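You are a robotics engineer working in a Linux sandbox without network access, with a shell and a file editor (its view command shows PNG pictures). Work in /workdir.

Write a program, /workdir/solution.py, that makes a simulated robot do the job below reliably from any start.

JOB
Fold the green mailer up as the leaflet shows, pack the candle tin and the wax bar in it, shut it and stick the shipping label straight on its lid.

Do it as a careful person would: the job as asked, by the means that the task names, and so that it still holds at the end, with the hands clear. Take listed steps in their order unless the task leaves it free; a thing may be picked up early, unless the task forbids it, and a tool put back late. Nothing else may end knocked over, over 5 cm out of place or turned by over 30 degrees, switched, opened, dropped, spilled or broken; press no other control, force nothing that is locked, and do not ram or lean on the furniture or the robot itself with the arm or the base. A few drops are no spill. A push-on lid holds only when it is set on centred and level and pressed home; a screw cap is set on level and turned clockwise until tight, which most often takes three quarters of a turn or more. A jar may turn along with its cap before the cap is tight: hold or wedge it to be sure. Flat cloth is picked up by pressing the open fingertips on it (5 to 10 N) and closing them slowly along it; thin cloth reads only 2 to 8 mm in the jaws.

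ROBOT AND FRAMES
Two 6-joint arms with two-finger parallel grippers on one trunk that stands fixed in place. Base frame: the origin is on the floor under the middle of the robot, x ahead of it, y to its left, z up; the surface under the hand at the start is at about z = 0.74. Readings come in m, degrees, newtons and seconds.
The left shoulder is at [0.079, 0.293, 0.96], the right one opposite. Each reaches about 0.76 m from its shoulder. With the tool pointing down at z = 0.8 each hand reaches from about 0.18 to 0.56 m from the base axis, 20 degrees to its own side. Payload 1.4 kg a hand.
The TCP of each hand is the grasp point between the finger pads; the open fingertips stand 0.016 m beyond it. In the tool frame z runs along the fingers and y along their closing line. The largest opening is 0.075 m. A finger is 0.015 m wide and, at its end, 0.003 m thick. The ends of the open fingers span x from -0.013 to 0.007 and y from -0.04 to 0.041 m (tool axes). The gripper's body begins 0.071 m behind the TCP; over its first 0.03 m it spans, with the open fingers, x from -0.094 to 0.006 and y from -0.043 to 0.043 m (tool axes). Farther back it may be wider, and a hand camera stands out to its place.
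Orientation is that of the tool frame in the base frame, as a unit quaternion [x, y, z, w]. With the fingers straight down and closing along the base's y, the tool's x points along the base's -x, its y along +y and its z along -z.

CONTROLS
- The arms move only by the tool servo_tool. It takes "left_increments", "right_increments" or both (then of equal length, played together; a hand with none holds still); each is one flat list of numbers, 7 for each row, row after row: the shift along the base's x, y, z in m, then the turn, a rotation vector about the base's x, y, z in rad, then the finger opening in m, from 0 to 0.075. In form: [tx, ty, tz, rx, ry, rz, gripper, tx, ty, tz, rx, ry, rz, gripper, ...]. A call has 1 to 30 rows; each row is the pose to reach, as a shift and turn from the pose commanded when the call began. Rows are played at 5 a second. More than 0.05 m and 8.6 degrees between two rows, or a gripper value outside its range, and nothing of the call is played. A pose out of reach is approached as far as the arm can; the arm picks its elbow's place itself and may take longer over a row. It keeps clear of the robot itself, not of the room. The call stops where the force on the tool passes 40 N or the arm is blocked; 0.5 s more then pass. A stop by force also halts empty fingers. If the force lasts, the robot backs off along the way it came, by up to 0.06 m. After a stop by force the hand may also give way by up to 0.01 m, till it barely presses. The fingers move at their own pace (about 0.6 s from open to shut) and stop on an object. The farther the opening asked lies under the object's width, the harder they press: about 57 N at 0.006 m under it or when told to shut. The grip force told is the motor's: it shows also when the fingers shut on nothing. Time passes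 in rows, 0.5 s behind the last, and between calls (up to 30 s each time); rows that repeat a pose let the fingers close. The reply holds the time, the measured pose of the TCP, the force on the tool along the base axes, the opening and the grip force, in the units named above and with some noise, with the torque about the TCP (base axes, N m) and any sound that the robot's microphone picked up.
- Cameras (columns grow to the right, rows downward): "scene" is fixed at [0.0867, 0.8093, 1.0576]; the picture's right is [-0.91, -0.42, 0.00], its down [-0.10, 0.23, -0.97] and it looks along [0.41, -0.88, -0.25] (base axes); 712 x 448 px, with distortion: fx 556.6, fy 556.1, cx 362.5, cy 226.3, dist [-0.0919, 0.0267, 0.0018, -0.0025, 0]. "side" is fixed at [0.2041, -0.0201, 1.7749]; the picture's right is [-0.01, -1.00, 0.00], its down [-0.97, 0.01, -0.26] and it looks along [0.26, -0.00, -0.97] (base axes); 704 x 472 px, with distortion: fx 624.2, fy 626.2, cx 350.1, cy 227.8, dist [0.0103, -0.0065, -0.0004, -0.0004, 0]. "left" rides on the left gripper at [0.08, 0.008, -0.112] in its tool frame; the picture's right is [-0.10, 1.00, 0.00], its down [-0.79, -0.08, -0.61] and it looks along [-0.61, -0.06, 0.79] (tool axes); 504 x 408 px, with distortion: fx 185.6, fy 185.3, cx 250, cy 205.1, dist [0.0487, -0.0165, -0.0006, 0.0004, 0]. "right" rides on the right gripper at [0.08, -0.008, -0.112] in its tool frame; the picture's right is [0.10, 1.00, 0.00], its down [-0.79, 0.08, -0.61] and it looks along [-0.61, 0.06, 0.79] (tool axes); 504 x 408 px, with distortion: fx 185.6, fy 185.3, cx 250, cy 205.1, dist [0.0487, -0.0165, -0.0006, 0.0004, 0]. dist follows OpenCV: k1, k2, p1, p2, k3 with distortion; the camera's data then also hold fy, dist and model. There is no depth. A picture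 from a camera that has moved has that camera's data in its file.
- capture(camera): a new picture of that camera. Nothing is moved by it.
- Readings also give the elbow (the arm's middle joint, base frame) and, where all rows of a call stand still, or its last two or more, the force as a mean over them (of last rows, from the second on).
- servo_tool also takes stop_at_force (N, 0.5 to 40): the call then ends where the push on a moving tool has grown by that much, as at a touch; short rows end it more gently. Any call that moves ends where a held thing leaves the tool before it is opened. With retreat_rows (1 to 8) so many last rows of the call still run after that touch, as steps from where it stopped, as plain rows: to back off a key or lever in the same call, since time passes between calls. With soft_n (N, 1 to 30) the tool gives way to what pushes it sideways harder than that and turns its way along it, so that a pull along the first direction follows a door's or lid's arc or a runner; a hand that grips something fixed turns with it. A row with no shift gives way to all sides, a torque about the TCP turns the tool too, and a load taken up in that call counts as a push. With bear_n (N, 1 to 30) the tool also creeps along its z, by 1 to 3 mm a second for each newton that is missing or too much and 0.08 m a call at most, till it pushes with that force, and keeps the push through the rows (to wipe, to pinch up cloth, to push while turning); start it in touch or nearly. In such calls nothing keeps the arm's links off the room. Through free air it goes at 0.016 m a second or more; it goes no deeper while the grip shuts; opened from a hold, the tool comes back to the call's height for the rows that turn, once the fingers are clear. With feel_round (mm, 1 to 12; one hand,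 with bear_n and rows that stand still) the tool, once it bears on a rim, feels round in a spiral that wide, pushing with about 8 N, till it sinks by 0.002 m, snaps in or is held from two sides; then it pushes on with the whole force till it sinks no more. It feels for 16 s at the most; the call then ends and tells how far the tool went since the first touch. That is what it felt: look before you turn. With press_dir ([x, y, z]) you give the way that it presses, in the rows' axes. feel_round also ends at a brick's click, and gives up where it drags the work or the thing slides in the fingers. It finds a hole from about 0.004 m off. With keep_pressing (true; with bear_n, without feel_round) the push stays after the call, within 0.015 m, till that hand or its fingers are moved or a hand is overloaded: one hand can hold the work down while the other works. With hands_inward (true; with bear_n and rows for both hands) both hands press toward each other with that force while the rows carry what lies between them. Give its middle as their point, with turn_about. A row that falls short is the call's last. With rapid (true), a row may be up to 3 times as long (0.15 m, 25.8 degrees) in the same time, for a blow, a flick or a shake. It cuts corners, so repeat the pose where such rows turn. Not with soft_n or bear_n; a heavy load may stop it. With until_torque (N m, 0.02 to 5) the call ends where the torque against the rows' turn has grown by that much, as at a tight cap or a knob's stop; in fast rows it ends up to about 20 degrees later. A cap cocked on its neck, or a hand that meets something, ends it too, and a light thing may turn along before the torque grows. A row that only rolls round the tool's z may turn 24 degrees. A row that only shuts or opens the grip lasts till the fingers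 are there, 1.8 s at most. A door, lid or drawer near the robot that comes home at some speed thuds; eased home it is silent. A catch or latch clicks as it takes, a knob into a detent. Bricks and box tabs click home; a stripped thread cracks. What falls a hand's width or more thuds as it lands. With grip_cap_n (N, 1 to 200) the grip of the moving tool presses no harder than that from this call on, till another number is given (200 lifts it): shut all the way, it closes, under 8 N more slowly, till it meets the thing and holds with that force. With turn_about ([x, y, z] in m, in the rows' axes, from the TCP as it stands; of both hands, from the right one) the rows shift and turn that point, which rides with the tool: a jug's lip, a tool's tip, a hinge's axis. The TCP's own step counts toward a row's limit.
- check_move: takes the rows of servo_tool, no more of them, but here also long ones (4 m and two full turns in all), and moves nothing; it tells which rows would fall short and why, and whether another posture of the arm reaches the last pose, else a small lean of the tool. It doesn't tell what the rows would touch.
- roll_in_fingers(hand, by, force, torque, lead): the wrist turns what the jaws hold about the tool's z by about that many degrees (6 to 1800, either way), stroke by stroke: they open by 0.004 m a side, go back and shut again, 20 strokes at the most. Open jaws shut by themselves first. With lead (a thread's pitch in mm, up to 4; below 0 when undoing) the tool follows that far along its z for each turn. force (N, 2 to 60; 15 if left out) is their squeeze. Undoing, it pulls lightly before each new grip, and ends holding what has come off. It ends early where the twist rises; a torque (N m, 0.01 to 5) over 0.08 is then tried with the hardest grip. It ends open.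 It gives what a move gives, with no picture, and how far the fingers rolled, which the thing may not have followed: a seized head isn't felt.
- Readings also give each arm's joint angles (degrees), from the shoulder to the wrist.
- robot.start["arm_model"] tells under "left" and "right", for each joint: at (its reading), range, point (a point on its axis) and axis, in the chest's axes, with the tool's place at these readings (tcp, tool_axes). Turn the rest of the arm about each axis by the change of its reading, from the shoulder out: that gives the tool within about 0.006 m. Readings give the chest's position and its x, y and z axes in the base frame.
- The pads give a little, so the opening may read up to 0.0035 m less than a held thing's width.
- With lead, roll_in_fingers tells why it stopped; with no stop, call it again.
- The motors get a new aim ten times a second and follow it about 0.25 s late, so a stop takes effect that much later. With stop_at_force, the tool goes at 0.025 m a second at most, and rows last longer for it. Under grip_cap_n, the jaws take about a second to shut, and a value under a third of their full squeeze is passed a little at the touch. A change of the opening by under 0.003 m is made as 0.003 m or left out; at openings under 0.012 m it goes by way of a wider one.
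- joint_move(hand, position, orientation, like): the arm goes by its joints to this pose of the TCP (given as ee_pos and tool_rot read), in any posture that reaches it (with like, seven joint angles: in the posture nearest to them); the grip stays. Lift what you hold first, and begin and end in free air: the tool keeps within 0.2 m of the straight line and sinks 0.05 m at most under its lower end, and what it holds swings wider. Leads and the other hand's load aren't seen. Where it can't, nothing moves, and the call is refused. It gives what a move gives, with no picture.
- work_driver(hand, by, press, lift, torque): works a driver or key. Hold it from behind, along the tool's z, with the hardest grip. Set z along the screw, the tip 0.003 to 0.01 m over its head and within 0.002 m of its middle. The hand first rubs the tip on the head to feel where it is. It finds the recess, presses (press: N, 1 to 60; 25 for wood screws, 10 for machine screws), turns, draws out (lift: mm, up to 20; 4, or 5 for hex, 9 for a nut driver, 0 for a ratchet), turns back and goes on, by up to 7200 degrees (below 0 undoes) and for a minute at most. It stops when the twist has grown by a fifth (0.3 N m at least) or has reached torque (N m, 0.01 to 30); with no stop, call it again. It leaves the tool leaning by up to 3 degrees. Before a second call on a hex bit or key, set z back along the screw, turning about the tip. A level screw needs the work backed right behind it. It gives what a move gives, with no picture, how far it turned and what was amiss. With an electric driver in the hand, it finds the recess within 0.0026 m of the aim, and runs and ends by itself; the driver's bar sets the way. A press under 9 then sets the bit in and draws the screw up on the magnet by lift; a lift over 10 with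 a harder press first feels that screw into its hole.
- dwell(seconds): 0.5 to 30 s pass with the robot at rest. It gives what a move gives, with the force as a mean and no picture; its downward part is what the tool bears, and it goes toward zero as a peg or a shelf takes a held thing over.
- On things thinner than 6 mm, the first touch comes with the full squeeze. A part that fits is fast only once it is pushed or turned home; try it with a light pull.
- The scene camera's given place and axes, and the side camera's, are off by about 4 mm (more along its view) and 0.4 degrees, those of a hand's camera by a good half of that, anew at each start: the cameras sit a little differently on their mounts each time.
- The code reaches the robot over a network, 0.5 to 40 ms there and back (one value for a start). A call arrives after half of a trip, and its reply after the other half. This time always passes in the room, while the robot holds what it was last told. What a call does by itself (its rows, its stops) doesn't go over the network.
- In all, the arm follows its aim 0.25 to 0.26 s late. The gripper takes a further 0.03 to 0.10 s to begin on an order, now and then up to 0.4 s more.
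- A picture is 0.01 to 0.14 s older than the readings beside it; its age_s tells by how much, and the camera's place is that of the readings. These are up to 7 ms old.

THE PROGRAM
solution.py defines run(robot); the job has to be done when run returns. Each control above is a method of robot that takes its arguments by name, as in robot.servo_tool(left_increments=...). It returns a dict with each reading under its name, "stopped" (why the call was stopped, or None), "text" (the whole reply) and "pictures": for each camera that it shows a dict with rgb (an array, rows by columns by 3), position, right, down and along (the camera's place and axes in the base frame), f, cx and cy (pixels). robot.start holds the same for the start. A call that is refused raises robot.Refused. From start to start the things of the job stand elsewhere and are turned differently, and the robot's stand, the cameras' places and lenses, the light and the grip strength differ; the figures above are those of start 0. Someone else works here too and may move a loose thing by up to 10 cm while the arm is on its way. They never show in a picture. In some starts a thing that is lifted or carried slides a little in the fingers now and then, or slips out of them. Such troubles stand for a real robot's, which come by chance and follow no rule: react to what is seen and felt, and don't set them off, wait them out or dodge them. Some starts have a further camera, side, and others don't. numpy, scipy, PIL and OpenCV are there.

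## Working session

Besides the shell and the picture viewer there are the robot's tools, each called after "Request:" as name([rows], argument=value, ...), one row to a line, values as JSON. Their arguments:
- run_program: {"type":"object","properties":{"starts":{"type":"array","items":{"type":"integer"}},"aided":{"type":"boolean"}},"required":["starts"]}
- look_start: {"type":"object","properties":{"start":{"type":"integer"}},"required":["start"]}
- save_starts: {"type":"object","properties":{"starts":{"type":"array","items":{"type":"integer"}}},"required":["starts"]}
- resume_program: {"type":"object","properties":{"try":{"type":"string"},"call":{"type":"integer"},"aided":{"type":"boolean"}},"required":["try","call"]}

Start 0 reads:
time: 0.0
left_ee_pos: [0.3516, 0.1833, 0.9557]
left_tool_rot: [0.005, 1.0, 0.0, 0.004]
left_force: [-0.4, 0.1, -0.6]
left_torque: [-0.01, -0.03, -0.02]
left_finger_gap: 0.075
left_grip_force: 0.1
left_joint angles: [19.4, 18.0, 0.0, 89.0, 72.4, 90.2, 18.8]
left_elbow: [0.156, 0.2659, 1.211]
right_ee_pos: [0.3215, -0.0938, 0.9562]
right_tool_rot: [-0.005, 1.0, 0.002, 0.003]
right_force: [0.4, 0.1, -0.7]
right_torque: [-0.01, 0.01, 0.02]
right_finger_gap: 0.075
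right_grip_force: 0.1
right_joint angles: [34.1, 21.0, 0.0, 85.0, 73.6, 90.0, 33.6]
right_elbow: [0.155, -0.2362, 1.206]
chest position: [-0.0, -0.0001, 0.9599]
chest axes: [[1.0, 0.0004, 0.0], [-0.0004, 1.0, 0.0], [0.0, 0.0, 1.0]]
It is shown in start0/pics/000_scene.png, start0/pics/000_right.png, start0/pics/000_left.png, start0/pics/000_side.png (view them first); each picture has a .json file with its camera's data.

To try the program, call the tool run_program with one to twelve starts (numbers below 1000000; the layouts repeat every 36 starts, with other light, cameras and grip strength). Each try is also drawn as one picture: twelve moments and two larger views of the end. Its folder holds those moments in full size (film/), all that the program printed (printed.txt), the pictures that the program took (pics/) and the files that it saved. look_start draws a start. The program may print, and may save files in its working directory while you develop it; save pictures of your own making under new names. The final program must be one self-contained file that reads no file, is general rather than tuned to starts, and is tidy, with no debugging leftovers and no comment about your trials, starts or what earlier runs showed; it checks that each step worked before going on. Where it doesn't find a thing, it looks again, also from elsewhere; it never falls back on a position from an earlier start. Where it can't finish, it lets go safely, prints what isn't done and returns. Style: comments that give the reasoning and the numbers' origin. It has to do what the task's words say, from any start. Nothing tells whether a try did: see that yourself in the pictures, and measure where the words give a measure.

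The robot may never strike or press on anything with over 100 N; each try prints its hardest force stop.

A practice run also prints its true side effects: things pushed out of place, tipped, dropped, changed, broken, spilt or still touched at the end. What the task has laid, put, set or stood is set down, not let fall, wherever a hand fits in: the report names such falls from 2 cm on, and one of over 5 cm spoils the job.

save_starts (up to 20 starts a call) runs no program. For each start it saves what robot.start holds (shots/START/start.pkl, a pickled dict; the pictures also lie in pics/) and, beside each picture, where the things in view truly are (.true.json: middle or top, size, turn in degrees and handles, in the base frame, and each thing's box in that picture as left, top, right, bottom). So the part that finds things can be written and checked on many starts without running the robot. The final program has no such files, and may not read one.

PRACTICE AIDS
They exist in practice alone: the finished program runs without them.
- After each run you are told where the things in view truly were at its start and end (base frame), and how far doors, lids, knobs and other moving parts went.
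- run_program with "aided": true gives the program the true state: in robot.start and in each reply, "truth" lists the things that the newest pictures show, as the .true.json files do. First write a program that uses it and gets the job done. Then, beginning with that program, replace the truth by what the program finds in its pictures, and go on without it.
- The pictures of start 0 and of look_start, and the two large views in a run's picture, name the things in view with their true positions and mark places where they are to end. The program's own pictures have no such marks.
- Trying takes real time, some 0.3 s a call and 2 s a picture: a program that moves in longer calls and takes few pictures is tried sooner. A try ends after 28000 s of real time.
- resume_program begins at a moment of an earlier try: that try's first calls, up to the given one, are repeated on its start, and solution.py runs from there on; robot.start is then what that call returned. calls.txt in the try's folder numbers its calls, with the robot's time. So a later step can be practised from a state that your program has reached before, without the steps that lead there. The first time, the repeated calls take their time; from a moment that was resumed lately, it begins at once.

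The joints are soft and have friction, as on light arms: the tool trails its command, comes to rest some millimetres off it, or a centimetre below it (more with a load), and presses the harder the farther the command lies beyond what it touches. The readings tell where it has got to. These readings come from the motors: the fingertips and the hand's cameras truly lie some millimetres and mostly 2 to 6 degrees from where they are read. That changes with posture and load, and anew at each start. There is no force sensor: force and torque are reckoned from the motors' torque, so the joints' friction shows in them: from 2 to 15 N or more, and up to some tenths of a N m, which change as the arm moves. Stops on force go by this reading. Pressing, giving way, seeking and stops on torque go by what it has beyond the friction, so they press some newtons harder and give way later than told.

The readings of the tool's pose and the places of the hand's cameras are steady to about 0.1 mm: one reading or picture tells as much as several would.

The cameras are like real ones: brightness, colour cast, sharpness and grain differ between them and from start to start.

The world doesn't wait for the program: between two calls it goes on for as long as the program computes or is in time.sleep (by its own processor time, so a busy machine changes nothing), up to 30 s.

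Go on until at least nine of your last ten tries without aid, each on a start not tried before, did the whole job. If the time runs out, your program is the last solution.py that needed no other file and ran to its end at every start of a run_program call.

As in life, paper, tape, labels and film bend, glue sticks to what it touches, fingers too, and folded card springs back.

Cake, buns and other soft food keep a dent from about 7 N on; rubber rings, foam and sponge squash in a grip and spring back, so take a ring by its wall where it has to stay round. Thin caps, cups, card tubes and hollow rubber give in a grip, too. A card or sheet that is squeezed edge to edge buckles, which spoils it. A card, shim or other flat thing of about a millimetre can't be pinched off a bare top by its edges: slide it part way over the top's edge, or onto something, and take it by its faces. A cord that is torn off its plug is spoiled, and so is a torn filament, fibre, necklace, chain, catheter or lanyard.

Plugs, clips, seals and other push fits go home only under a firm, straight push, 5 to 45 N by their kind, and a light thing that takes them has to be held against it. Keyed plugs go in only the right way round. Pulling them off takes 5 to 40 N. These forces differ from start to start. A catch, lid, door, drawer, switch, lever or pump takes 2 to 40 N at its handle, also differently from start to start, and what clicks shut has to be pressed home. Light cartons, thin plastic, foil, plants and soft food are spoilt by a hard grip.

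```bash
cd /workdir; ls -laR . | head -60; nproc; free -g; python3 -c "import numpy, scipy, cv2, PIL; print(numpy.__version__, scipy.__version__, cv2.__version__, PIL.__version__)"
```

```text
.:
total 16
drwxr-xr-x  4 agent agent 4096 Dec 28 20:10 .
drwxr-xr-x 22 root  root  4096 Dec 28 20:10 ..
drwxr-xr-x  2 agent agent 4096 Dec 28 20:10 pics
drwxr-xr-x  3 agent agent 4096 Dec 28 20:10 start0

./pics:
total 8
drwxr-xr-x 2 agent agent 4096 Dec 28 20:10 .
drwxr-xr-x 4 agent agent 4096 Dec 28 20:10 ..

./start0:
total 12
drwxr-xr-x 3 agent agent 4096 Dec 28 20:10 .
drwxr-xr-x 4 agent agent 4096 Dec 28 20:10 ..
drwxr-xr-x 2 agent agent 4096 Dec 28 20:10 pics

./start0/pics:
total 1504
drwxr-xr-x 2 agent agent   4096 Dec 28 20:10 .
drwxr-xr-x 3 agent agent   4096 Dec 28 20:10 ..
-rw-r--r-- 1 agent agent    277 Jan  1  1970 000_left.json
-rw-r--r-- 1 agent agent 291816 Jan  1  1970 000_left.png
-rw-r--r-- 1 agent agent    277 Jan  1  1970 000_right.json
-rw-r--r-- 1 agent agent 289352 Jan  1  1970 000_right.png
-rw-r--r-- 1 agent agent    278 Jan  1  1970 000_scene.json
-rw-r--r-- 1 agent agent 462496 Jan  1  1970 000_scene.png
-rw-r--r-- 1 agent agent    276 Jan  1  1970 000_side.json
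-rw-r--r-- 1 agent agent 466462 Jan  1  1970 000_side.png
2
               total        used        free      shared  buff/cache   available
Mem:               3           0           3           0           0           3
Swap:              0           0           0
2.3.5 1.16.1 4.12.0 12.3.0
```

View /workdir/start0/pics/000_scene.png

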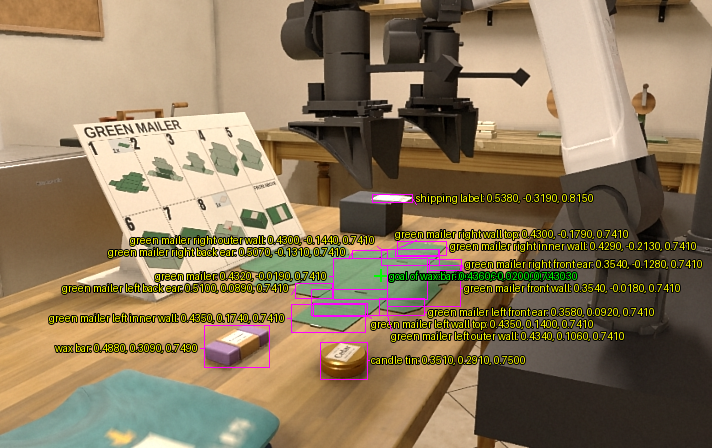

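View /workdir/start0/pics/000_side.png

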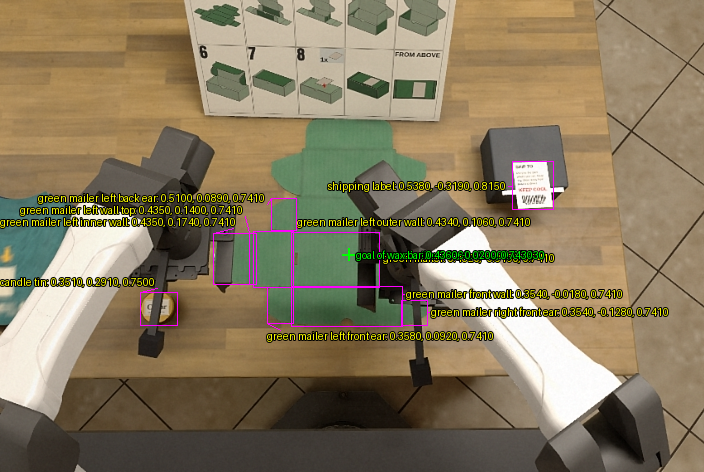

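View /workdir/start0/pics/000_left.png

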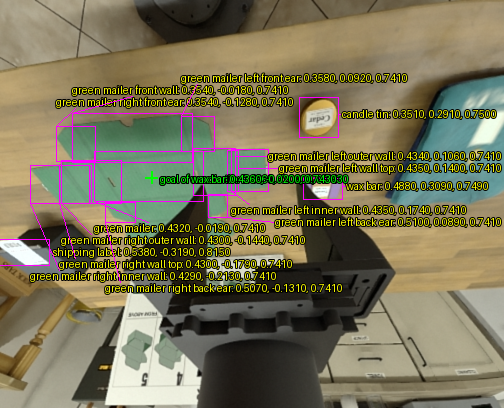

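View /workdir/start0/pics/000_right.png

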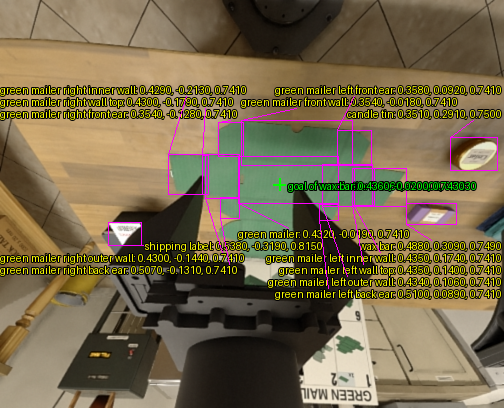

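Request:
save_starts(starts=[0,1,2,3,4,5,6,7,8,9,10,11,12,13,14,15,16,17,18,19])

```text
shots/0: start.pkl, pics/000_scene.true.json, pics/000_right.true.json, pics/000_left.true.json, pics/000_side.true.json
shots/1: start.pkl, pics/000_scene.true.json, pics/000_right.true.json, pics/000_left.true.json, pics/000_side.true.json
shots/2: start.pkl, pics/000_scene.true.json, pics/000_right.true.json, pics/000_left.true.json, pics/000_side.true.json
shots/3: start.pkl, pics/000_scene.true.json, pics/000_right.true.json, pics/000_left.true.json, pics/000_side.true.json
shots/4: start.pkl, pics/000_scene.true.json, pics/000_right.true.json, pics/000_left.true.json, pics/000_side.true.json
shots/5: start.pkl, pics/000_scene.true.json, pics/000_right.true.json, pics/000_left.true.json, pics/000_side.true.json
shots/6: start.pkl, pics/000_scene.true.json, pics/000_right.true.json, pics/000_left.true.json, pics/000_side.true.json
shots/7: start.pkl, pics/000_scene.true.json, pics/000_right.true.json, pics/000_left.true.json, pics/000_side.true.json
shots/8: start.pkl, pics/000_scene.true.json, pics/000_right.true.json, pics/000_left.true.json, pics/000_side.true.json
shots/9: start.pkl, pics/000_scene.true.json, pics/000_right.true.json, pics/000_left.true.json, pics/000_side.true.json
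shots/10: start.pkl, pics/000_scene.true.json, pics/000_right.true.json, pics/000_left.true.json, pics/000_side.true.json
shots/11: start.pkl, pics/000_scene.true.json, pics/000_right.true.json, pics/000_left.true.json, pics/000_side.true.json
shots/12: start.pkl, pics/000_scene.true.json, pics/000_right.true.json, pics/000_left.true.json, pics/000_side.true.json
shots/13: start.pkl, pics/000_scene.true.json, pics/000_right.true.json, pics/000_left.true.json, pics/000_side.true.json
shots/14: start.pkl, pics/000_scene.true.json, pics/000_right.true.json, pics/000_left.true.json, pics/000_side.true.json
shots/15: start.pkl, pics/000_scene.true.json, pics/000_right.true.json, pics/000_left.true.json, pics/000_side.true.json
shots/16: start.pkl, pics/000_scene.true.json, pics/000_right.true.json, pics/000_left.true.json, pics/000_side.true.json
shots/17: start.pkl, pics/000_scene.true.json, pics/000_right.true.json, pics/000_left.true.json, pics/000_side.true.json
shots/18: start.pkl, pics/000_scene.true.json, pics/000_right.true.json, pics/000_left.true.json, pics/000_side.true.json
shots/19: start.pkl, pics/000_scene.true.json, pics/000_right.true.json, pics/000_left.true.json, pics/000_side.true.json
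```

```bash
cd /workdir; cat start0/pics/*.json; ls shots shots/0 shots/0/pics
```

```text
{"position": [0.2701, 0.1922, 1.0666], "right": [0.1068, 0.9943, 0.0018], "down": [0.7806, -0.085, 0.6192], "along": [0.6158, -0.0647, -0.7852], "f": 185.6, "cx": 250.0, "cy": 205.1, "fy": 185.3, "dist": [0.0487, -0.0165, -0.0006, 0.0004, 0], "model": "radial", "age_s": 0.109}{"position": [0.2423, -0.1027, 1.0682], "right": [-0.1069, 0.9943, 0.0039], "down": [0.7819, 0.0817, 0.618], "along": [0.6141, 0.0692, -0.7862], "f": 185.6, "cx": 250.0, "cy": 205.1, "fy": 185.3, "dist": [0.0487, -0.0165, -0.0006, 0.0004, 0], "model": "radial", "age_s": 0.121}{"position": [0.0867, 0.8093, 1.0576], "right": [-0.9073, -0.4206, 0.0], "down": [-0.1047, 0.2258, -0.9685], "along": [0.4073, -0.8787, -0.2489], "f": 556.6, "cx": 362.5, "cy": 226.3, "fy": 556.1, "dist": [-0.0919, 0.0267, 0.0018, -0.0025, 0], "model": "radial", "age_s": 0.119}{"position": [0.2041, -0.0201, 1.7749], "right": [-0.0066, -1.0, 0.0], "down": [-0.9655, 0.0064, -0.2601], "along": [0.2601, -0.0017, -0.9656], "f": 624.2, "cx": 350.1, "cy": 227.8, "fy": 626.2, "dist": [0.0103, -0.0065, -0.0004, -0.0004, 0], "model": "radial", "age_s": 0.12}shots:
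0
1
10
11
12
13
14
15
16
17
18
19
2
3
4
5
6
7
8
9

shots/0:
pics
start.pkl

shots/0/pics:
000_left.json
000_left.png
000_left.true.json
000_right.json
000_right.png
000_right.true.json
000_scene.json
000_scene.png
000_scene.true.json
000_side.json
000_side.png
000_side.true.json
```

```bash
cd /workdir; cat shots/0/pics/000_side.true.json; echo; python3 -c "
import pickle
s=pickle.load(open('shots/0/start.pkl','rb'))
for k,v in s.items():
    if k=='pictures':
        for c,p in v.items():
            print(c,{kk:(vv if kk!='rgb' else vv.shape) for kk,vv in p.items()})
    else: print(k,repr(v))
"
```

```text
{"time_s": 0.0, "things": [{"name": "green mailer", "centre": [0.432, -0.019, 0.741], "size": [0.186, 0.093, 0.003], "yaw": -91.0, "tilt": 0, "foot_top_z": [0.74, 0.743], "box": [291, 232, 379, 287]}, {"name": "candle tin", "centre": [0.351, 0.291, 0.75], "size": [0.054, 0.054, 0.02], "yaw": -88.0, "tilt": 0, "foot_top_z": [0.74, 0.76], "box": [140, 292, 177, 325]}, {"name": "green mailer inside", "top": [0.436, -0.02, 0.743], "size": [0.142, 0.066], "yaw": -91.0}, {"name": "wax bar", "centre": [0.488, 0.309, 0.749], "size": [0.076, 0.04, 0.018], "yaw": -94.0, "tilt": 0, "foot_top_z": [0.74, 0.758]}, {"name": "shipping label", "centre": [0.538, -0.319, 0.815], "size": [0.056, 0.078, 0.0], "yaw": -87.0, "tilt": 0, "foot_top_z": [0.815, 0.816], "box": [512, 161, 553, 209]}, {"name": "green mailer right front ear", "centre": [0.354, -0.128, 0.741], "handles": [[0.357, -0.143, 0.741]], "moves": "turns", "axis": [-1.0, 0.02, 0.0], "pivot": [0.352, -0.108, 0.741], "now": -0.0, "shut_open": [90.0, 0.0], "box": [401, 300, 427, 325]}, {"name": "green mailer front wall", "centre": [0.354, -0.018, 0.741], "moves": "turns", "axis": [0.02, 1.0, 0.0], "pivot": [0.386, -0.019, 0.741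], "now": 0.0, "shut_open": [90.0, 0.0], "box": [291, 286, 402, 326]}, {"name": "green mailer left inner wall", "centre": [0.435, 0.174, 0.741], "handles": [[0.436, 0.198, 0.741]], "moves": "turns", "axis": [1.0, -0.02, 0.0], "pivot": [0.435, 0.144, 0.741], "now": -0.0, "shut_open": [90.0, 0.0], "box": [213, 233, 253, 284]}, {"name": "green mailer left front ear", "centre": [0.358, 0.092, 0.741], "handles": [[0.361, 0.106, 0.741]], "moves": "turns", "axis": [1.0, -0.02, 0.0], "pivot": [0.355, 0.072, 0.741], "now": -0.0, "shut_open": [90.0, 0.0], "box": [267, 287, 293, 323]}, {"name": "green mailer left wall top", "centre": [0.435, 0.14, 0.741], "moves": "turns", "axis": [1.0, -0.02, 0.0], "pivot": [0.435, 0.137, 0.741], "now": -0.0, "shut_open": [90.0, 0.0], "box": [249, 233, 256, 284]}, {"name": "green mailer left outer wall", "centre": [0.434, 0.106, 0.741], "moves": "turns", "axis": [1.0, -0.02, 0.0], "pivot": [0.434, 0.074, 0.741], "now": -0.0, "shut_open": [90.0, 0.0], "box": [253, 231, 293, 287]}, {"name": "green mailer right outer wall", "centre": [0.43, -0.144, 0.741], "moves": "turns", "axis": [-1.0, 0.02, 0.0], "pivot": [0.431, -0.113, 0.741], "now": -0.0, "shut_open": [90.0, 0.0]}, {"name": "green mailer right wall top", "centre": [0.43, -0.179, 0.741], "moves": "turns", "axis": [-1.0, 0.02, 0.0], "pivot": [0.43, -0.176, 0.741], "now": -0.0, "shut_open": [90.0, 0.0]}, {"name": "green mailer right inner wall", "centre": [0.429, -0.213, 0.741], "handles": [[0.429, -0.237, 0.741]], "moves": "turns", "axis": [-1.0, 0.02, 0.0], "pivot": [0.429, -0.183, 0.741], "now": -0.0, "shut_open": [90.0, 0.0]}, {"name": "green mailer left back ear", "centre": [0.51, 0.089, 0.741], "handles": [[0.507, 0.104, 0.741]], "moves": "turns", "axis": [1.0, -0.02, 0.0], "pivot": [0.512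, 0.069, 0.741], "now": 0.0, "shut_open": [90.0, 0.0], "box": [271, 198, 296, 230]}, {"name": "green mailer right back ear", "centre": [0.507, -0.131, 0.741], "handles": [[0.503, -0.145, 0.741]], "moves": "turns", "axis": [-1.0, 0.02, 0.0], "pivot": [0.509, -0.111, 0.741], "now": 0.0, "shut_open": [90.0, 0.0]}]}
stopped None
text 'time: 0.0\nleft_ee_pos: [0.3516, 0.1833, 0.9557]\nleft_tool_rot: [0.005, 1.0, 0.0, 0.004]\nleft_force: [-0.4, 0.1, -0.6]\nleft_torque: [-0.01, -0.03, -0.02]\nleft_finger_gap: 0.075\nleft_grip_force: 0.1\nleft_joint angles: [19.4, 18.0, 0.0, 89.0, 72.4, 90.2, 18.8]\nleft_elbow: [0.156, 0.2659, 1.211]\nright_ee_pos: [0.3215, -0.0938, 0.9562]\nright_tool_rot: [-0.005, 1.0, 0.002, 0.003]\nright_force: [0.4, 0.1, -0.7]\nright_torque: [-0.01, 0.01, 0.02]\nright_finger_gap: 0.075\nright_grip_force: 0.1\nright_joint angles: [34.1, 21.0, 0.0, 85.0, 73.6, 90.0, 33.6]\nright_elbow: [0.155, -0.2362, 1.206]\nchest position: [-0.0, -0.0001, 0.9599]\nchest axes: [[1.0, 0.0004, 0.0], [-0.0004, 1.0, 0.0], [0.0, 0.0, 1.0]]'
time 0.0
left_ee_pos [0.3516, 0.1833, 0.9557]
left_tool_rot [0.005, 1.0, 0.0, 0.004]
left_force [-0.4, 0.1, -0.6]
left_torque [-0.01, -0.03, -0.02]
left_finger_gap 0.075
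left_grip_force 0.1
left_joint angles [19.4, 18.0, 0.0, 89.0, 72.4, 90.2, 18.8]
left_elbow [0.156, 0.2659, 1.211]
right_ee_pos [0.3215, -0.0938, 0.9562]
right_tool_rot [-0.005, 1.0, 0.002, 0.003]
right_force [0.4, 0.1, -0.7]
right_torque [-0.01, 0.01, 0.02]
right_finger_gap 0.075
right_grip_force 0.1
right_joint angles [34.1, 21.0, 0.0, 85.0, 73.6, 90.0, 33.6]
right_elbow [0.155, -0.2362, 1.206]
chest position [-0.0, -0.0001, 0.9599]
chest axes [[1.0, 0.0004, 0.0], [-0.0004, 1.0, 0.0], [0.0, 0.0, 1.0]]
scene {'position': array([0.0867, 0.8093, 1.0576]), 'right': array([-0.9073, -0.4206,  0.    ]), 'down': array([-0.1047,  0.2258, -0.9685]), 'along': array([ 0.4073, -0.8787, -0.2489]), 'f': 556.6, 'cx': 362.5, 'cy': 226.3, 'fy': 556.1, 'dist': array([-0.0919,  0.0267,  0.0018, -0.0025,  0.    ]), 'model': 'radial', 'age_s': 0.119, 'rgb': (448, 712, 3)}
right {'position': array([ 0.2423, -0.1027,  1.0682]), 'right': array([-0.1069,  0.9943,  0.0039]), 'down': array([0.7819, 0.0817, 0.618 ]), 'along': array([ 0.6141,  0.0692, -0.7862]), 'f': 185.6, 'cx': 250.0, 'cy': 205.1, 'fy': 185.3, 'dist': array([ 0.0487, -0.0165, -0.0006,  0.0004,  0.    ]), 'model': 'radial', 'age_s': 0.121, 'rgb': (408, 504, 3)}
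left {'position': array([0.2701, 0.1922, 1.0666]), 'right': array([0.1068, 0.9943, 0.0018]), 'down': array([ 0.7806, -0.085 ,  0.6192]), 'along': array([ 0.6158, -0.0647, -0.7852]), 'f': 185.6, 'cx': 250.0, 'cy': 205.1, 'fy': 185.3, 'dist': array([ 0.0487, -0.0165, -0.0006,  0.0004,  0.    ]), 'model': 'radial', 'age_s': 0.109, 'rgb': (408, 504, 3)}
side {'position': array([ 0.2041, -0.0201,  1.7749]), 'right': array([-0.0066, -1.    ,  0.    ]), 'down': array([-0.9655,  0.0064, -0.2601]), 'along': array([ 0.2601, -0.0017, -0.9656]), 'f': 624.2, 'cx': 350.1, 'cy': 227.8, 'fy': 626.2, 'dist': array([ 0.0103, -0.0065, -0.0004, -0.0004,  0.    ]), 'model': 'radial', 'age_s': 0.12, 'rgb': (472, 704, 3)}
arm_model {'left': {'at': [19.36, 18.02, 0.0, 89.05, 72.42, 90.19, 18.75], 'range': [[-148.0, 173.0], [-88.0, 118.0], [0.0, 0.0], [2.0, 175.0], [-88.0, 88.0], [2.0, 178.0], [-118.0, 118.0]], 'point': [[0.06, 0.3, -0.0409], [0.0789, 0.2933, 0.0], [0.0789, 0.2933, 0.0], [0.1559, 0.2663, 0.2511], [0.3935, 0.1828, 0.2365], [0.4314, 0.1695, 0.1629], [0.3945, 0.1826, 0.1272]], 'axis': [[0.0, 0.0, -1.0], [0.3316, 0.9434, 0.0], [0.0, 0.0, 0.0], [0.3316, 0.9434, 0.0], [0.3316, 0.9434, 0.0], [0.9434, -0.3315, 0.009], [-0.0096, -0.0001, 1.0]], 'slides': [False, False, False, False, False, False, False], 'tcp': [0.3517, 0.1831, -0.0042], 'tool_axes': [[-0.9999, 0.0106, -0.0096], [0.0106, 0.9999, 0.0002], [0.0096, 0.0001, -1.0]]}, 'right': {'at': [34.06, 21.02, 0.0, 84.96, 73.56, 90.04, 33.56], 'range': [[-148.0, 173.0], [-88.0, 118.0], [0.0, 0.0], [2.0, 175.0], [-88.0, 88.0], [2.0, 178.0], [-118.0, 118.0]], 'point': [[0.06, -0.3, -0.0409], [0.0766, -0.2888, 0.0], [0.0766, -0.2888, 0.0], [0.155, -0.2357, 0.2464], [0.3638, -0.0946, 0.2367], [0.3971, -0.0721, 0.163], [0.3646, -0.0941, 0.1274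]], 'axis': [[0.0, 0.0, 1.0], [-0.5601, 0.8284, 0.0], [0.0, 0.0, 0.0], [-0.5601, 0.8284, 0.0], [-0.5601, 0.8284, 0.0], [-0.8284, -0.56, -0.0081], [0.0071, 0.004, -1.0]], 'slides': [False, False, False, False, False, False, False], 'tcp': [0.3215, -0.094, -0.0039], 'tool_axes': [[-0.9999, -0.0086, -0.0071], [-0.0087, 1.0, 0.0039], [0.0071, 0.004, -1.0]]}}
```

View /workdir/shots/0/pics/000_side.png

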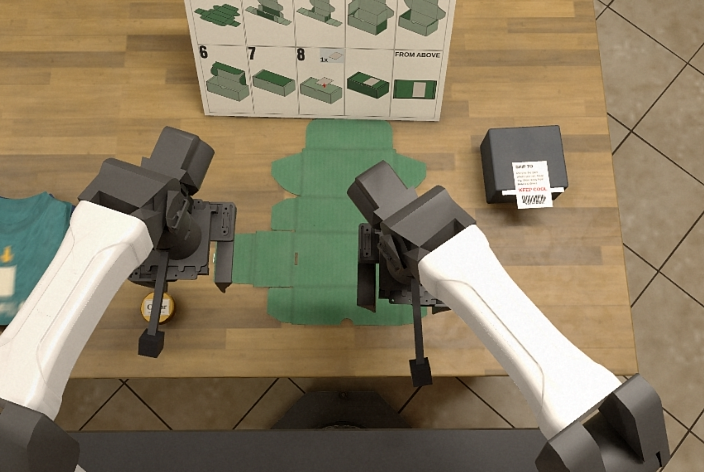

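View /workdir/shots/0/pics/000_scene.png

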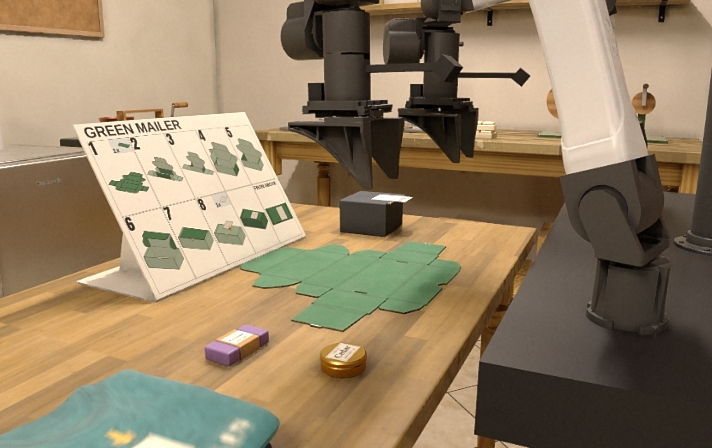

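```bash
cd /workdir; cat > summ.py <<'E'
import json,glob,pickle,sys
import numpy as np
def truth(s):
    d={}
    for f in sorted(glob.glob(f'shots/{s}/pics/*.true.json')):
        for t in json.load(open(f))['things']:
            d.setdefault(t['name'],t)
    return d
if __name__=='__main__':
  for s in map(int,sys.argv[1:]):
    d=truth(s)
    st=pickle.load(open(f'shots/{s}/start.pkl','rb'))
    print(s, list(st['pictures'].keys()), st['left_ee_pos'], st['right_ee_pos'], np.round(st['pictures']['scene']['position'],2))
    for k in ['green mailer','candle tin','wax bar','shipping label']:
        t=d.get(k)
        if t: print('   ',k,t['centre'],t['size'],t['yaw'])
E
python3 summ.py $(seq 0 19); python3 -c "
from summ import *
for k,v in truth(0).items(): print(v)
names=set()
for s in range(20): names|=set(truth(s))
print(names)
"
```

```text
0 ['scene', 'right', 'left', 'side'] [0.3516, 0.1833, 0.9557] [0.3215, -0.0938, 0.9562] [0.09 0.81 1.06]
    green mailer [0.432, -0.019, 0.741] [0.186, 0.093, 0.003] -91.0
    candle tin [0.351, 0.291, 0.75] [0.054, 0.054, 0.02] -88.0
    wax bar [0.488, 0.309, 0.749] [0.076, 0.04, 0.018] -94.0
    shipping label [0.538, -0.319, 0.815] [0.056, 0.078, 0.0] -87.0
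1 ['scene', 'right', 'left', 'side'] [0.3159, 0.1087, 0.9559] [0.3028, -0.1406, 1.0105] [0.39 0.83 1.19]
    green mailer [0.48, -0.019, 0.741] [0.186, 0.093, 0.003] -75.0
    candle tin [0.321, 0.145, 0.75] [0.054, 0.054, 0.02] -89.0
    wax bar [0.619, 0.284, 0.749] [0.076, 0.04, 0.018] -50.0
    shipping label [0.607, -0.335, 0.815] [0.056, 0.078, 0.0] -103.0
2 ['scene', 'right', 'left', 'side'] [0.2524, 0.47, 0.9848] [0.3196, -0.0979, 0.9562] [ 0.28 -1.13  1.38]
    green mailer [0.474, -0.016, 0.741] [0.186, 0.093, 0.003] -78.0
    candle tin [0.685, 0.241, 0.75] [0.054, 0.054, 0.02] -6.0
    wax bar [0.546, 0.28, 0.749] [0.076, 0.04, 0.018] 140.0
    shipping label [0.536, -0.326, 0.815] [0.056, 0.078, 0.0] -71.0
3 ['scene', 'right', 'left', 'side'] [0.2692, 0.5792, 0.9562] [0.2701, -0.0368, 1.0009] [ 0.1  -0.72  1.09]
    green mailer [0.276, 0.021, 0.741] [0.186, 0.093, 0.003] -102.0
    candle tin [0.39, 0.376, 0.75] [0.054, 0.054, 0.02] 152.0
    wax bar [0.567, 0.325, 0.749] [0.076, 0.04, 0.018] -54.0
    shipping label [0.455, -0.239, 0.815] [0.056, 0.078, 0.0] -81.0
4 ['scene', 'right', 'left', 'side'] [0.3159, 0.108, 0.956] [0.3798, -0.1922, 0.9558] [0.13 0.75 1.09]
    green mailer [0.385, -0.056, 0.741] [0.186, 0.093, 0.003] -77.0
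    candle tin [0.568, 0.266, 0.75] [0.054, 0.054, 0.02] -43.0
    wax bar [0.467, 0.167, 0.749] [0.076, 0.04, 0.018] -134.0
    shipping label [0.548, -0.305, 0.815] [0.056, 0.078, 0.0] -124.0
5 ['scene', 'right', 'left', 'side'] [0.3223, 0.318, 0.9555] [0.308, -0.3661, 0.9529] [-0.07  1.27  1.23]
    green mailer [0.376, 0.122, 0.741] [0.186, 0.093, 0.003] -66.0
    candle tin [0.327, 0.472, 0.75] [0.054, 0.054, 0.02] -60.0
    wax bar [0.517, 0.379, 0.749] [0.076, 0.04, 0.018] -30.0
    shipping label [0.504, -0.11, 0.815] [0.056, 0.078, 0.0] -114.0
6 ['scene', 'right', 'left', 'side'] [0.2673, 0.4529, 0.9551] [0.2892, -0.1672, 1.0272] [ 0.08 -0.8   1.26]
    green mailer [0.364, -0.062, 0.741] [0.186, 0.093, 0.003] -99.0
    candle tin [0.416, 0.229, 0.75] [0.054, 0.054, 0.02] -107.0
    wax bar [0.512, 0.225, 0.749] [0.076, 0.04, 0.018] -37.0
    shipping label [0.354, -0.375, 0.815] [0.056, 0.078, 0.0] -75.0
7 ['scene', 'right', 'left', 'side'] [0.3213, 0.2864, 0.9957] [0.3246, -0.0838, 0.9562] [0.08 0.82 1.23]
    green mailer [0.348, 0.037, 0.741] [0.186, 0.093, 0.003] -67.0
    candle tin [0.512, 0.335, 0.75] [0.054, 0.054, 0.02] 91.0
    wax bar [0.416, 0.38, 0.749] [0.076, 0.04, 0.018] 172.0
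    shipping label [0.453, -0.261, 0.815] [0.056, 0.078, 0.0] -122.0
8 ['scene', 'right', 'left', 'side'] [0.3147, 0.5373, 0.9555] [0.3085, -0.1281, 0.956] [ 0.26 -0.85  1.29]
    green mailer [0.342, 0.017, 0.741] [0.186, 0.093, 0.003] -88.0
    candle tin [0.459, 0.214, 0.75] [0.054, 0.054, 0.02] 176.0
    wax bar [0.654, 0.278, 0.749] [0.076, 0.04, 0.018] 80.0
    shipping label [0.354, -0.405, 0.815] [0.056, 0.078, 0.0] -58.0
9 ['scene', 'right', 'left', 'side'] [0.3074, 0.1304, 0.9559] [0.315, -0.1107, 0.9846] [ 0.01 -0.67  1.12]
    green mailer [0.513, -0.048, 0.741] [0.186, 0.093, 0.003] 105.0
    candle tin [0.45, 0.362, 0.75] [0.054, 0.054, 0.02] -122.0
    wax bar [0.709, 0.394, 0.749] [0.076, 0.04, 0.018] -113.0
    shipping label [0.62, -0.273, 0.815] [0.056, 0.078, 0.0] -96.0
10 ['scene', 'right', 'left', 'side'] [0.2087, 0.5136, 1.0241] [0.2692, -0.0533, 1.0044] [ 0.14 -0.72  1.17]
    green mailer [0.471, 0.072, 0.741] [0.186, 0.093, 0.003] -116.0
    candle tin [0.552, 0.358, 0.75] [0.054, 0.054, 0.02] -9.0
    wax bar [0.454, 0.507, 0.749] [0.076, 0.04, 0.018] 42.0
    shipping label [0.445, -0.259, 0.815] [0.056, 0.078, 0.0] -74.0
11 ['scene', 'right', 'left', 'side'] [0.2684, 0.4538, 0.9846] [0.3126, -0.1171, 0.9956] [-0.11 -0.77  1.16]
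    green mailer [0.336, -0.042, 0.741] [0.186, 0.093, 0.003] -111.0
    candle tin [0.528, 0.185, 0.75] [0.054, 0.054, 0.02] -75.0
    wax bar [0.439, 0.279, 0.749] [0.076, 0.04, 0.018] -125.0
    shipping label [0.362, -0.444, 0.815] [0.056, 0.078, 0.0] -94.0
12 ['scene', 'right', 'left', 'side'] [0.3443, 0.3208, 0.9556] [0.2705, -0.0346, 0.9561] [-0.22  0.98  1.26]
    green mailer [0.451, 0.124, 0.741] [0.186, 0.093, 0.003] -62.0
    candle tin [0.506, 0.386, 0.75] [0.054, 0.054, 0.02] -77.0
    wax bar [0.643, 0.379, 0.749] [0.076, 0.04, 0.018] -54.0
    shipping label [0.578, -0.313, 0.815] [0.056, 0.078, 0.0] -80.0
13 ['scene', 'right', 'left', 'side'] [0.2347, 0.489, 1.0013] [0.321, -0.0916, 0.9562] [ 0.14 -0.72  1.13]
    green mailer [0.488, 0.045, 0.741] [0.186, 0.093, 0.003] 118.0
    candle tin [0.682, 0.336, 0.75] [0.054, 0.054, 0.02] -88.0
    wax bar [0.571, 0.271, 0.749] [0.076, 0.04, 0.018] -94.0
    shipping label [0.596, -0.249, 0.815] [0.056, 0.078, 0.0] -70.0
14 ['scene', 'right', 'left', 'side'] [0.312, 0.1191, 0.9559] [0.3548, -0.1733, 0.9559] [ 0.13 -0.74  1.26]
    green mailer [0.367, -0.05, 0.741] [0.186, 0.093, 0.003] -109.0
    candle tin [0.378, 0.3, 0.75] [0.054, 0.054, 0.02] -79.0
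    wax bar [0.522, 0.187, 0.749] [0.076, 0.04, 0.018] 23.0
    shipping label [0.486, -0.299, 0.815] [0.056, 0.078, 0.0] -98.0
15 ['scene', 'right', 'left', 'side'] [0.3354, 0.2109, 0.9555] [0.2678, -0.0608, 0.9754] [ 0.02 -0.83  1.22]
    green mailer [0.336, -0.006, 0.741] [0.186, 0.093, 0.003] -78.0
    candle tin [0.315, 0.319, 0.75] [0.054, 0.054, 0.02] 108.0
    wax bar [0.437, 0.314, 0.749] [0.076, 0.04, 0.018] -19.0
    shipping label [0.477, -0.394, 0.815] [0.056, 0.078, 0.0] -105.0
16 ['scene', 'right', 'left', 'side'] [0.3122, 0.1197, 0.9874] [0.3082, -0.1293, 0.9559] [ 0.19 -0.88  1.11]
    green mailer [0.478, -0.036, 0.741] [0.186, 0.093, 0.003] -62.0
    candle tin [0.428, 0.285, 0.75] [0.054, 0.054, 0.02] 74.0
    wax bar [0.482, 0.201, 0.749] [0.076, 0.04, 0.018] 0.0
    shipping label [0.641, -0.398, 0.815] [0.056, 0.078, 0.0] -82.0
17 ['scene', 'right', 'left', 'side'] [0.2658, 0.0601, 1.0062] [0.3588, -0.1645, 0.956] [0.2  0.72 1.28]
    green mailer [0.376, -0.084, 0.741] [0.186, 0.093, 0.003] -63.0
    candle tin [0.363, 0.27, 0.75] [0.054, 0.054, 0.02] -69.0
    wax bar [0.452, 0.159, 0.749] [0.076, 0.04, 0.018] -151.0
    shipping label [0.505, -0.394, 0.815] [0.056, 0.078, 0.0] -62.0
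18 ['scene', 'right', 'left', 'side'] [0.3138, 0.116, 0.9558] [0.3114, -0.1211, 0.9565] [ 0.13 -0.79  1.08]
    green mailer [0.521, -0.042, 0.741] [0.186, 0.093, 0.003] 128.0
    candle tin [0.46, 0.294, 0.75] [0.054, 0.054, 0.02] 82.0
    wax bar [0.667, 0.323, 0.749] [0.076, 0.04, 0.018] 159.0
    shipping label [0.584, -0.333, 0.815] [0.056, 0.078, 0.0] -108.0
19 ['scene', 'right', 'left', 'side'] [0.3078, 0.1296, 0.9559] [0.3104, -0.1238, 0.9862] [ 0.06 -0.88  1.12]
    green mailer [0.296, -0.057, 0.741] [0.186, 0.093, 0.003] -94.0
    candle tin [0.448, 0.355, 0.75] [0.054, 0.054, 0.02] -129.0
    wax bar [0.308, 0.245, 0.749] [0.076, 0.04, 0.018] -166.0
    shipping label [0.37, -0.384, 0.815] [0.056, 0.078, 0.0] -101.0
{'name': 'green mailer', 'centre': [0.432, -0.019, 0.741], 'size': [0.186, 0.093, 0.003], 'yaw': -91.0, 'tilt': 0, 'foot_top_z': [0.74, 0.743], 'box': [94, 151, 203, 201]}
{'name': 'candle tin', 'centre': [0.351, 0.291, 0.75], 'size': [0.054, 0.054, 0.02], 'yaw': -88.0, 'tilt': 0, 'foot_top_z': [0.74, 0.76], 'box': [299, 97, 338, 137]}
{'name': 'green mailer inside', 'top': [0.436, -0.02, 0.743], 'size': [0.142, 0.066], 'yaw': -91.0}
{'name': 'wax bar', 'centre': [0.488, 0.309, 0.749], 'size': [0.076, 0.04, 0.018], 'yaw': -94.0, 'tilt': 0, 'foot_top_z': [0.74, 0.758], 'box': [303, 178, 342, 199]}
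{'name': 'shipping label', 'centre': [0.538, -0.319, 0.815], 'size': [0.056, 0.078, 0.0], 'yaw': -87.0, 'tilt': 0, 'foot_top_z': [0.815, 0.816], 'box': [-6, 239, 49, 265]}
{'name': 'green mailer right front ear', 'centre': [0.354, -0.128, 0.741], 'handles': [[0.357, -0.143, 0.741]], 'moves': 'turns', 'axis': [-1.0, 0.02, 0.0], 'pivot': [0.352, -0.108, 0.741], 'now': -0.0, 'shut_open': [90.0, 0.0], 'box': [56, 126, 95, 161]}
{'name': 'green mailer front wall', 'centre': [0.354, -0.018, 0.741], 'moves': 'turns', 'axis': [0.02, 1.0, 0.0], 'pivot': [0.386, -0.019, 0.741], 'now': 0.0, 'shut_open': [90.0, 0.0], 'box': [72, 113, 192, 162]}
{'name': 'green mailer left inner wall', 'centre': [0.435, 0.174, 0.741], 'handles': [[0.436, 0.198, 0.741]], 'moves': 'turns', 'axis': [1.0, -0.02, 0.0], 'pivot': [0.435, 0.144, 0.741], 'now': -0.0, 'shut_open': [90.0, 0.0], 'box': [231, 149, 268, 191]}
{'name': 'green mailer left front ear', 'centre': [0.358, 0.092, 0.741], 'handles': [[0.361, 0.106, 0.741]], 'moves': 'turns', 'axis': [1.0, -0.02, 0.0], 'pivot': [0.355, 0.072, 0.741], 'now': -0.0, 'shut_open': [90.0, 0.0], 'box': [181, 116, 214, 151]}
{'name': 'green mailer left wall top', 'centre': [0.435, 0.14, 0.741], 'moves': 'turns', 'axis': [1.0, -0.02, 0.0], 'pivot': [0.435, 0.137, 0.741], 'now': -0.0, 'shut_open': [90.0, 0.0], 'box': [227, 150, 238, 191]}
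{'name': 'green mailer left outer wall', 'centre': [0.434, 0.106, 0.741], 'moves': 'turns', 'axis': [1.0, -0.02, 0.0], 'pivot': [0.434, 0.074, 0.741], 'now': -0.0, 'shut_open': [90.0, 0.0], 'box': [193, 148, 235, 195]}
{'name': 'green mailer right outer wall', 'centre': [0.43, -0.144, 0.741], 'moves': 'turns', 'axis': [-1.0, 0.02, 0.0], 'pivot': [0.431, -0.113, 0.741], 'now': -0.0, 'shut_open': [90.0, 0.0], 'box': [61, 160, 121, 203]}
{'name': 'green mailer right wall top', 'centre': [0.43, -0.179, 0.741], 'moves': 'turns', 'axis': [-1.0, 0.02, 0.0], 'pivot': [0.43, -0.176, 0.741], 'now': -0.0, 'shut_open': [90.0, 0.0], 'box': [59, 165, 91, 203]}
{'name': 'green mailer right inner wall', 'centre': [0.429, -0.213, 0.741], 'handles': [[0.429, -0.237, 0.741]], 'moves': 'turns', 'axis': [-1.0, 0.02, 0.0], 'pivot': [0.429, -0.183, 0.741], 'now': -0.0, 'shut_open': [90.0, 0.0], 'box': [30, 165, 89, 203]}
{'name': 'green mailer left back ear', 'centre': [0.51, 0.089, 0.741], 'handles': [[0.507, 0.104, 0.741]], 'moves': 'turns', 'axis': [1.0, -0.02, 0.0], 'pivot': [0.512, 0.069, 0.741], 'now': 0.0, 'shut_open': [90.0, 0.0], 'box': [208, 194, 227, 217]}
{'name': 'green mailer right back ear', 'centre': [0.507, -0.131, 0.741], 'handles': [[0.503, -0.145, 0.741]], 'moves': 'turns', 'axis': [-1.0, 0.02, 0.0], 'pivot': [0.509, -0.111, 0.741], 'now': 0.0, 'shut_open': [90.0, 0.0], 'box': [105, 202, 135, 222]}
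{'green mailer back wall', 'green mailer right back ear', 'candle tin', 'wax bar', 'green mailer left lid wing', 'folded teal t-shirt', 'green mailer left inner wall', 'green mailer tuck flap', 'green mailer left outer wall', 'green mailer left front ear', 'green mailer', 'green mailer inside', 'green mailer left wall top', 'folded blue t-shirt', 'green mailer right front ear', 'shipping label', 'label feeder', 'green mailer right outer wall', 'green mailer lid', 'green mailer right lid wing', 'green mailer left back ear', 'green mailer front wall', 'green mailer right wall top', 'green mailer right inner wall'}
```

```bash
cd /workdir; cat > mont.py <<'E'
import sys,cv2,numpy as np
def mont(files,out,cols=3,w=560):
    ims=[]
    for f in files:
        im=cv2.imread(f) if isinstance(f,str) else f
        if im is None: continue
        h=int(im.shape[0]*w/im.shape[1]); im=cv2.resize(im,(w,h),interpolation=cv2.INTER_AREA if w<im.shape[1] else cv2.INTER_CUBIC)
        if isinstance(f,str): cv2.putText(im,f[-26:],(4,14),0,0.45,(0,255,255),1)
        ims.append(im)
    H=max(i.shape[0] for i in ims)
    ims=[np.pad(i,((0,H-i.shape[0]),(0,0),(0,0))) for i in ims]
    while len(ims)%cols: ims.append(np.zeros_like(ims[0]))
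    cv2.imwrite(out,np.vstack([np.hstack(ims[i:i+cols]) for i in range(0,len(ims),cols)]))
if __name__=='__main__':
    mont(sys.argv[4:],sys.argv[1],int(sys.argv[2]),int(sys.argv[3]))
E
mkdir -p v; python3 mont.py v/m1.png 4 480 $(for i in $(seq 1 12); do echo shots/$i/pics/000_scene.png; done); python3 mont.py v/m2.png 4 480 $(for i in $(seq 1 12); do echo shots/$i/pics/000_side.png; done)
```

```text
(no output)
```

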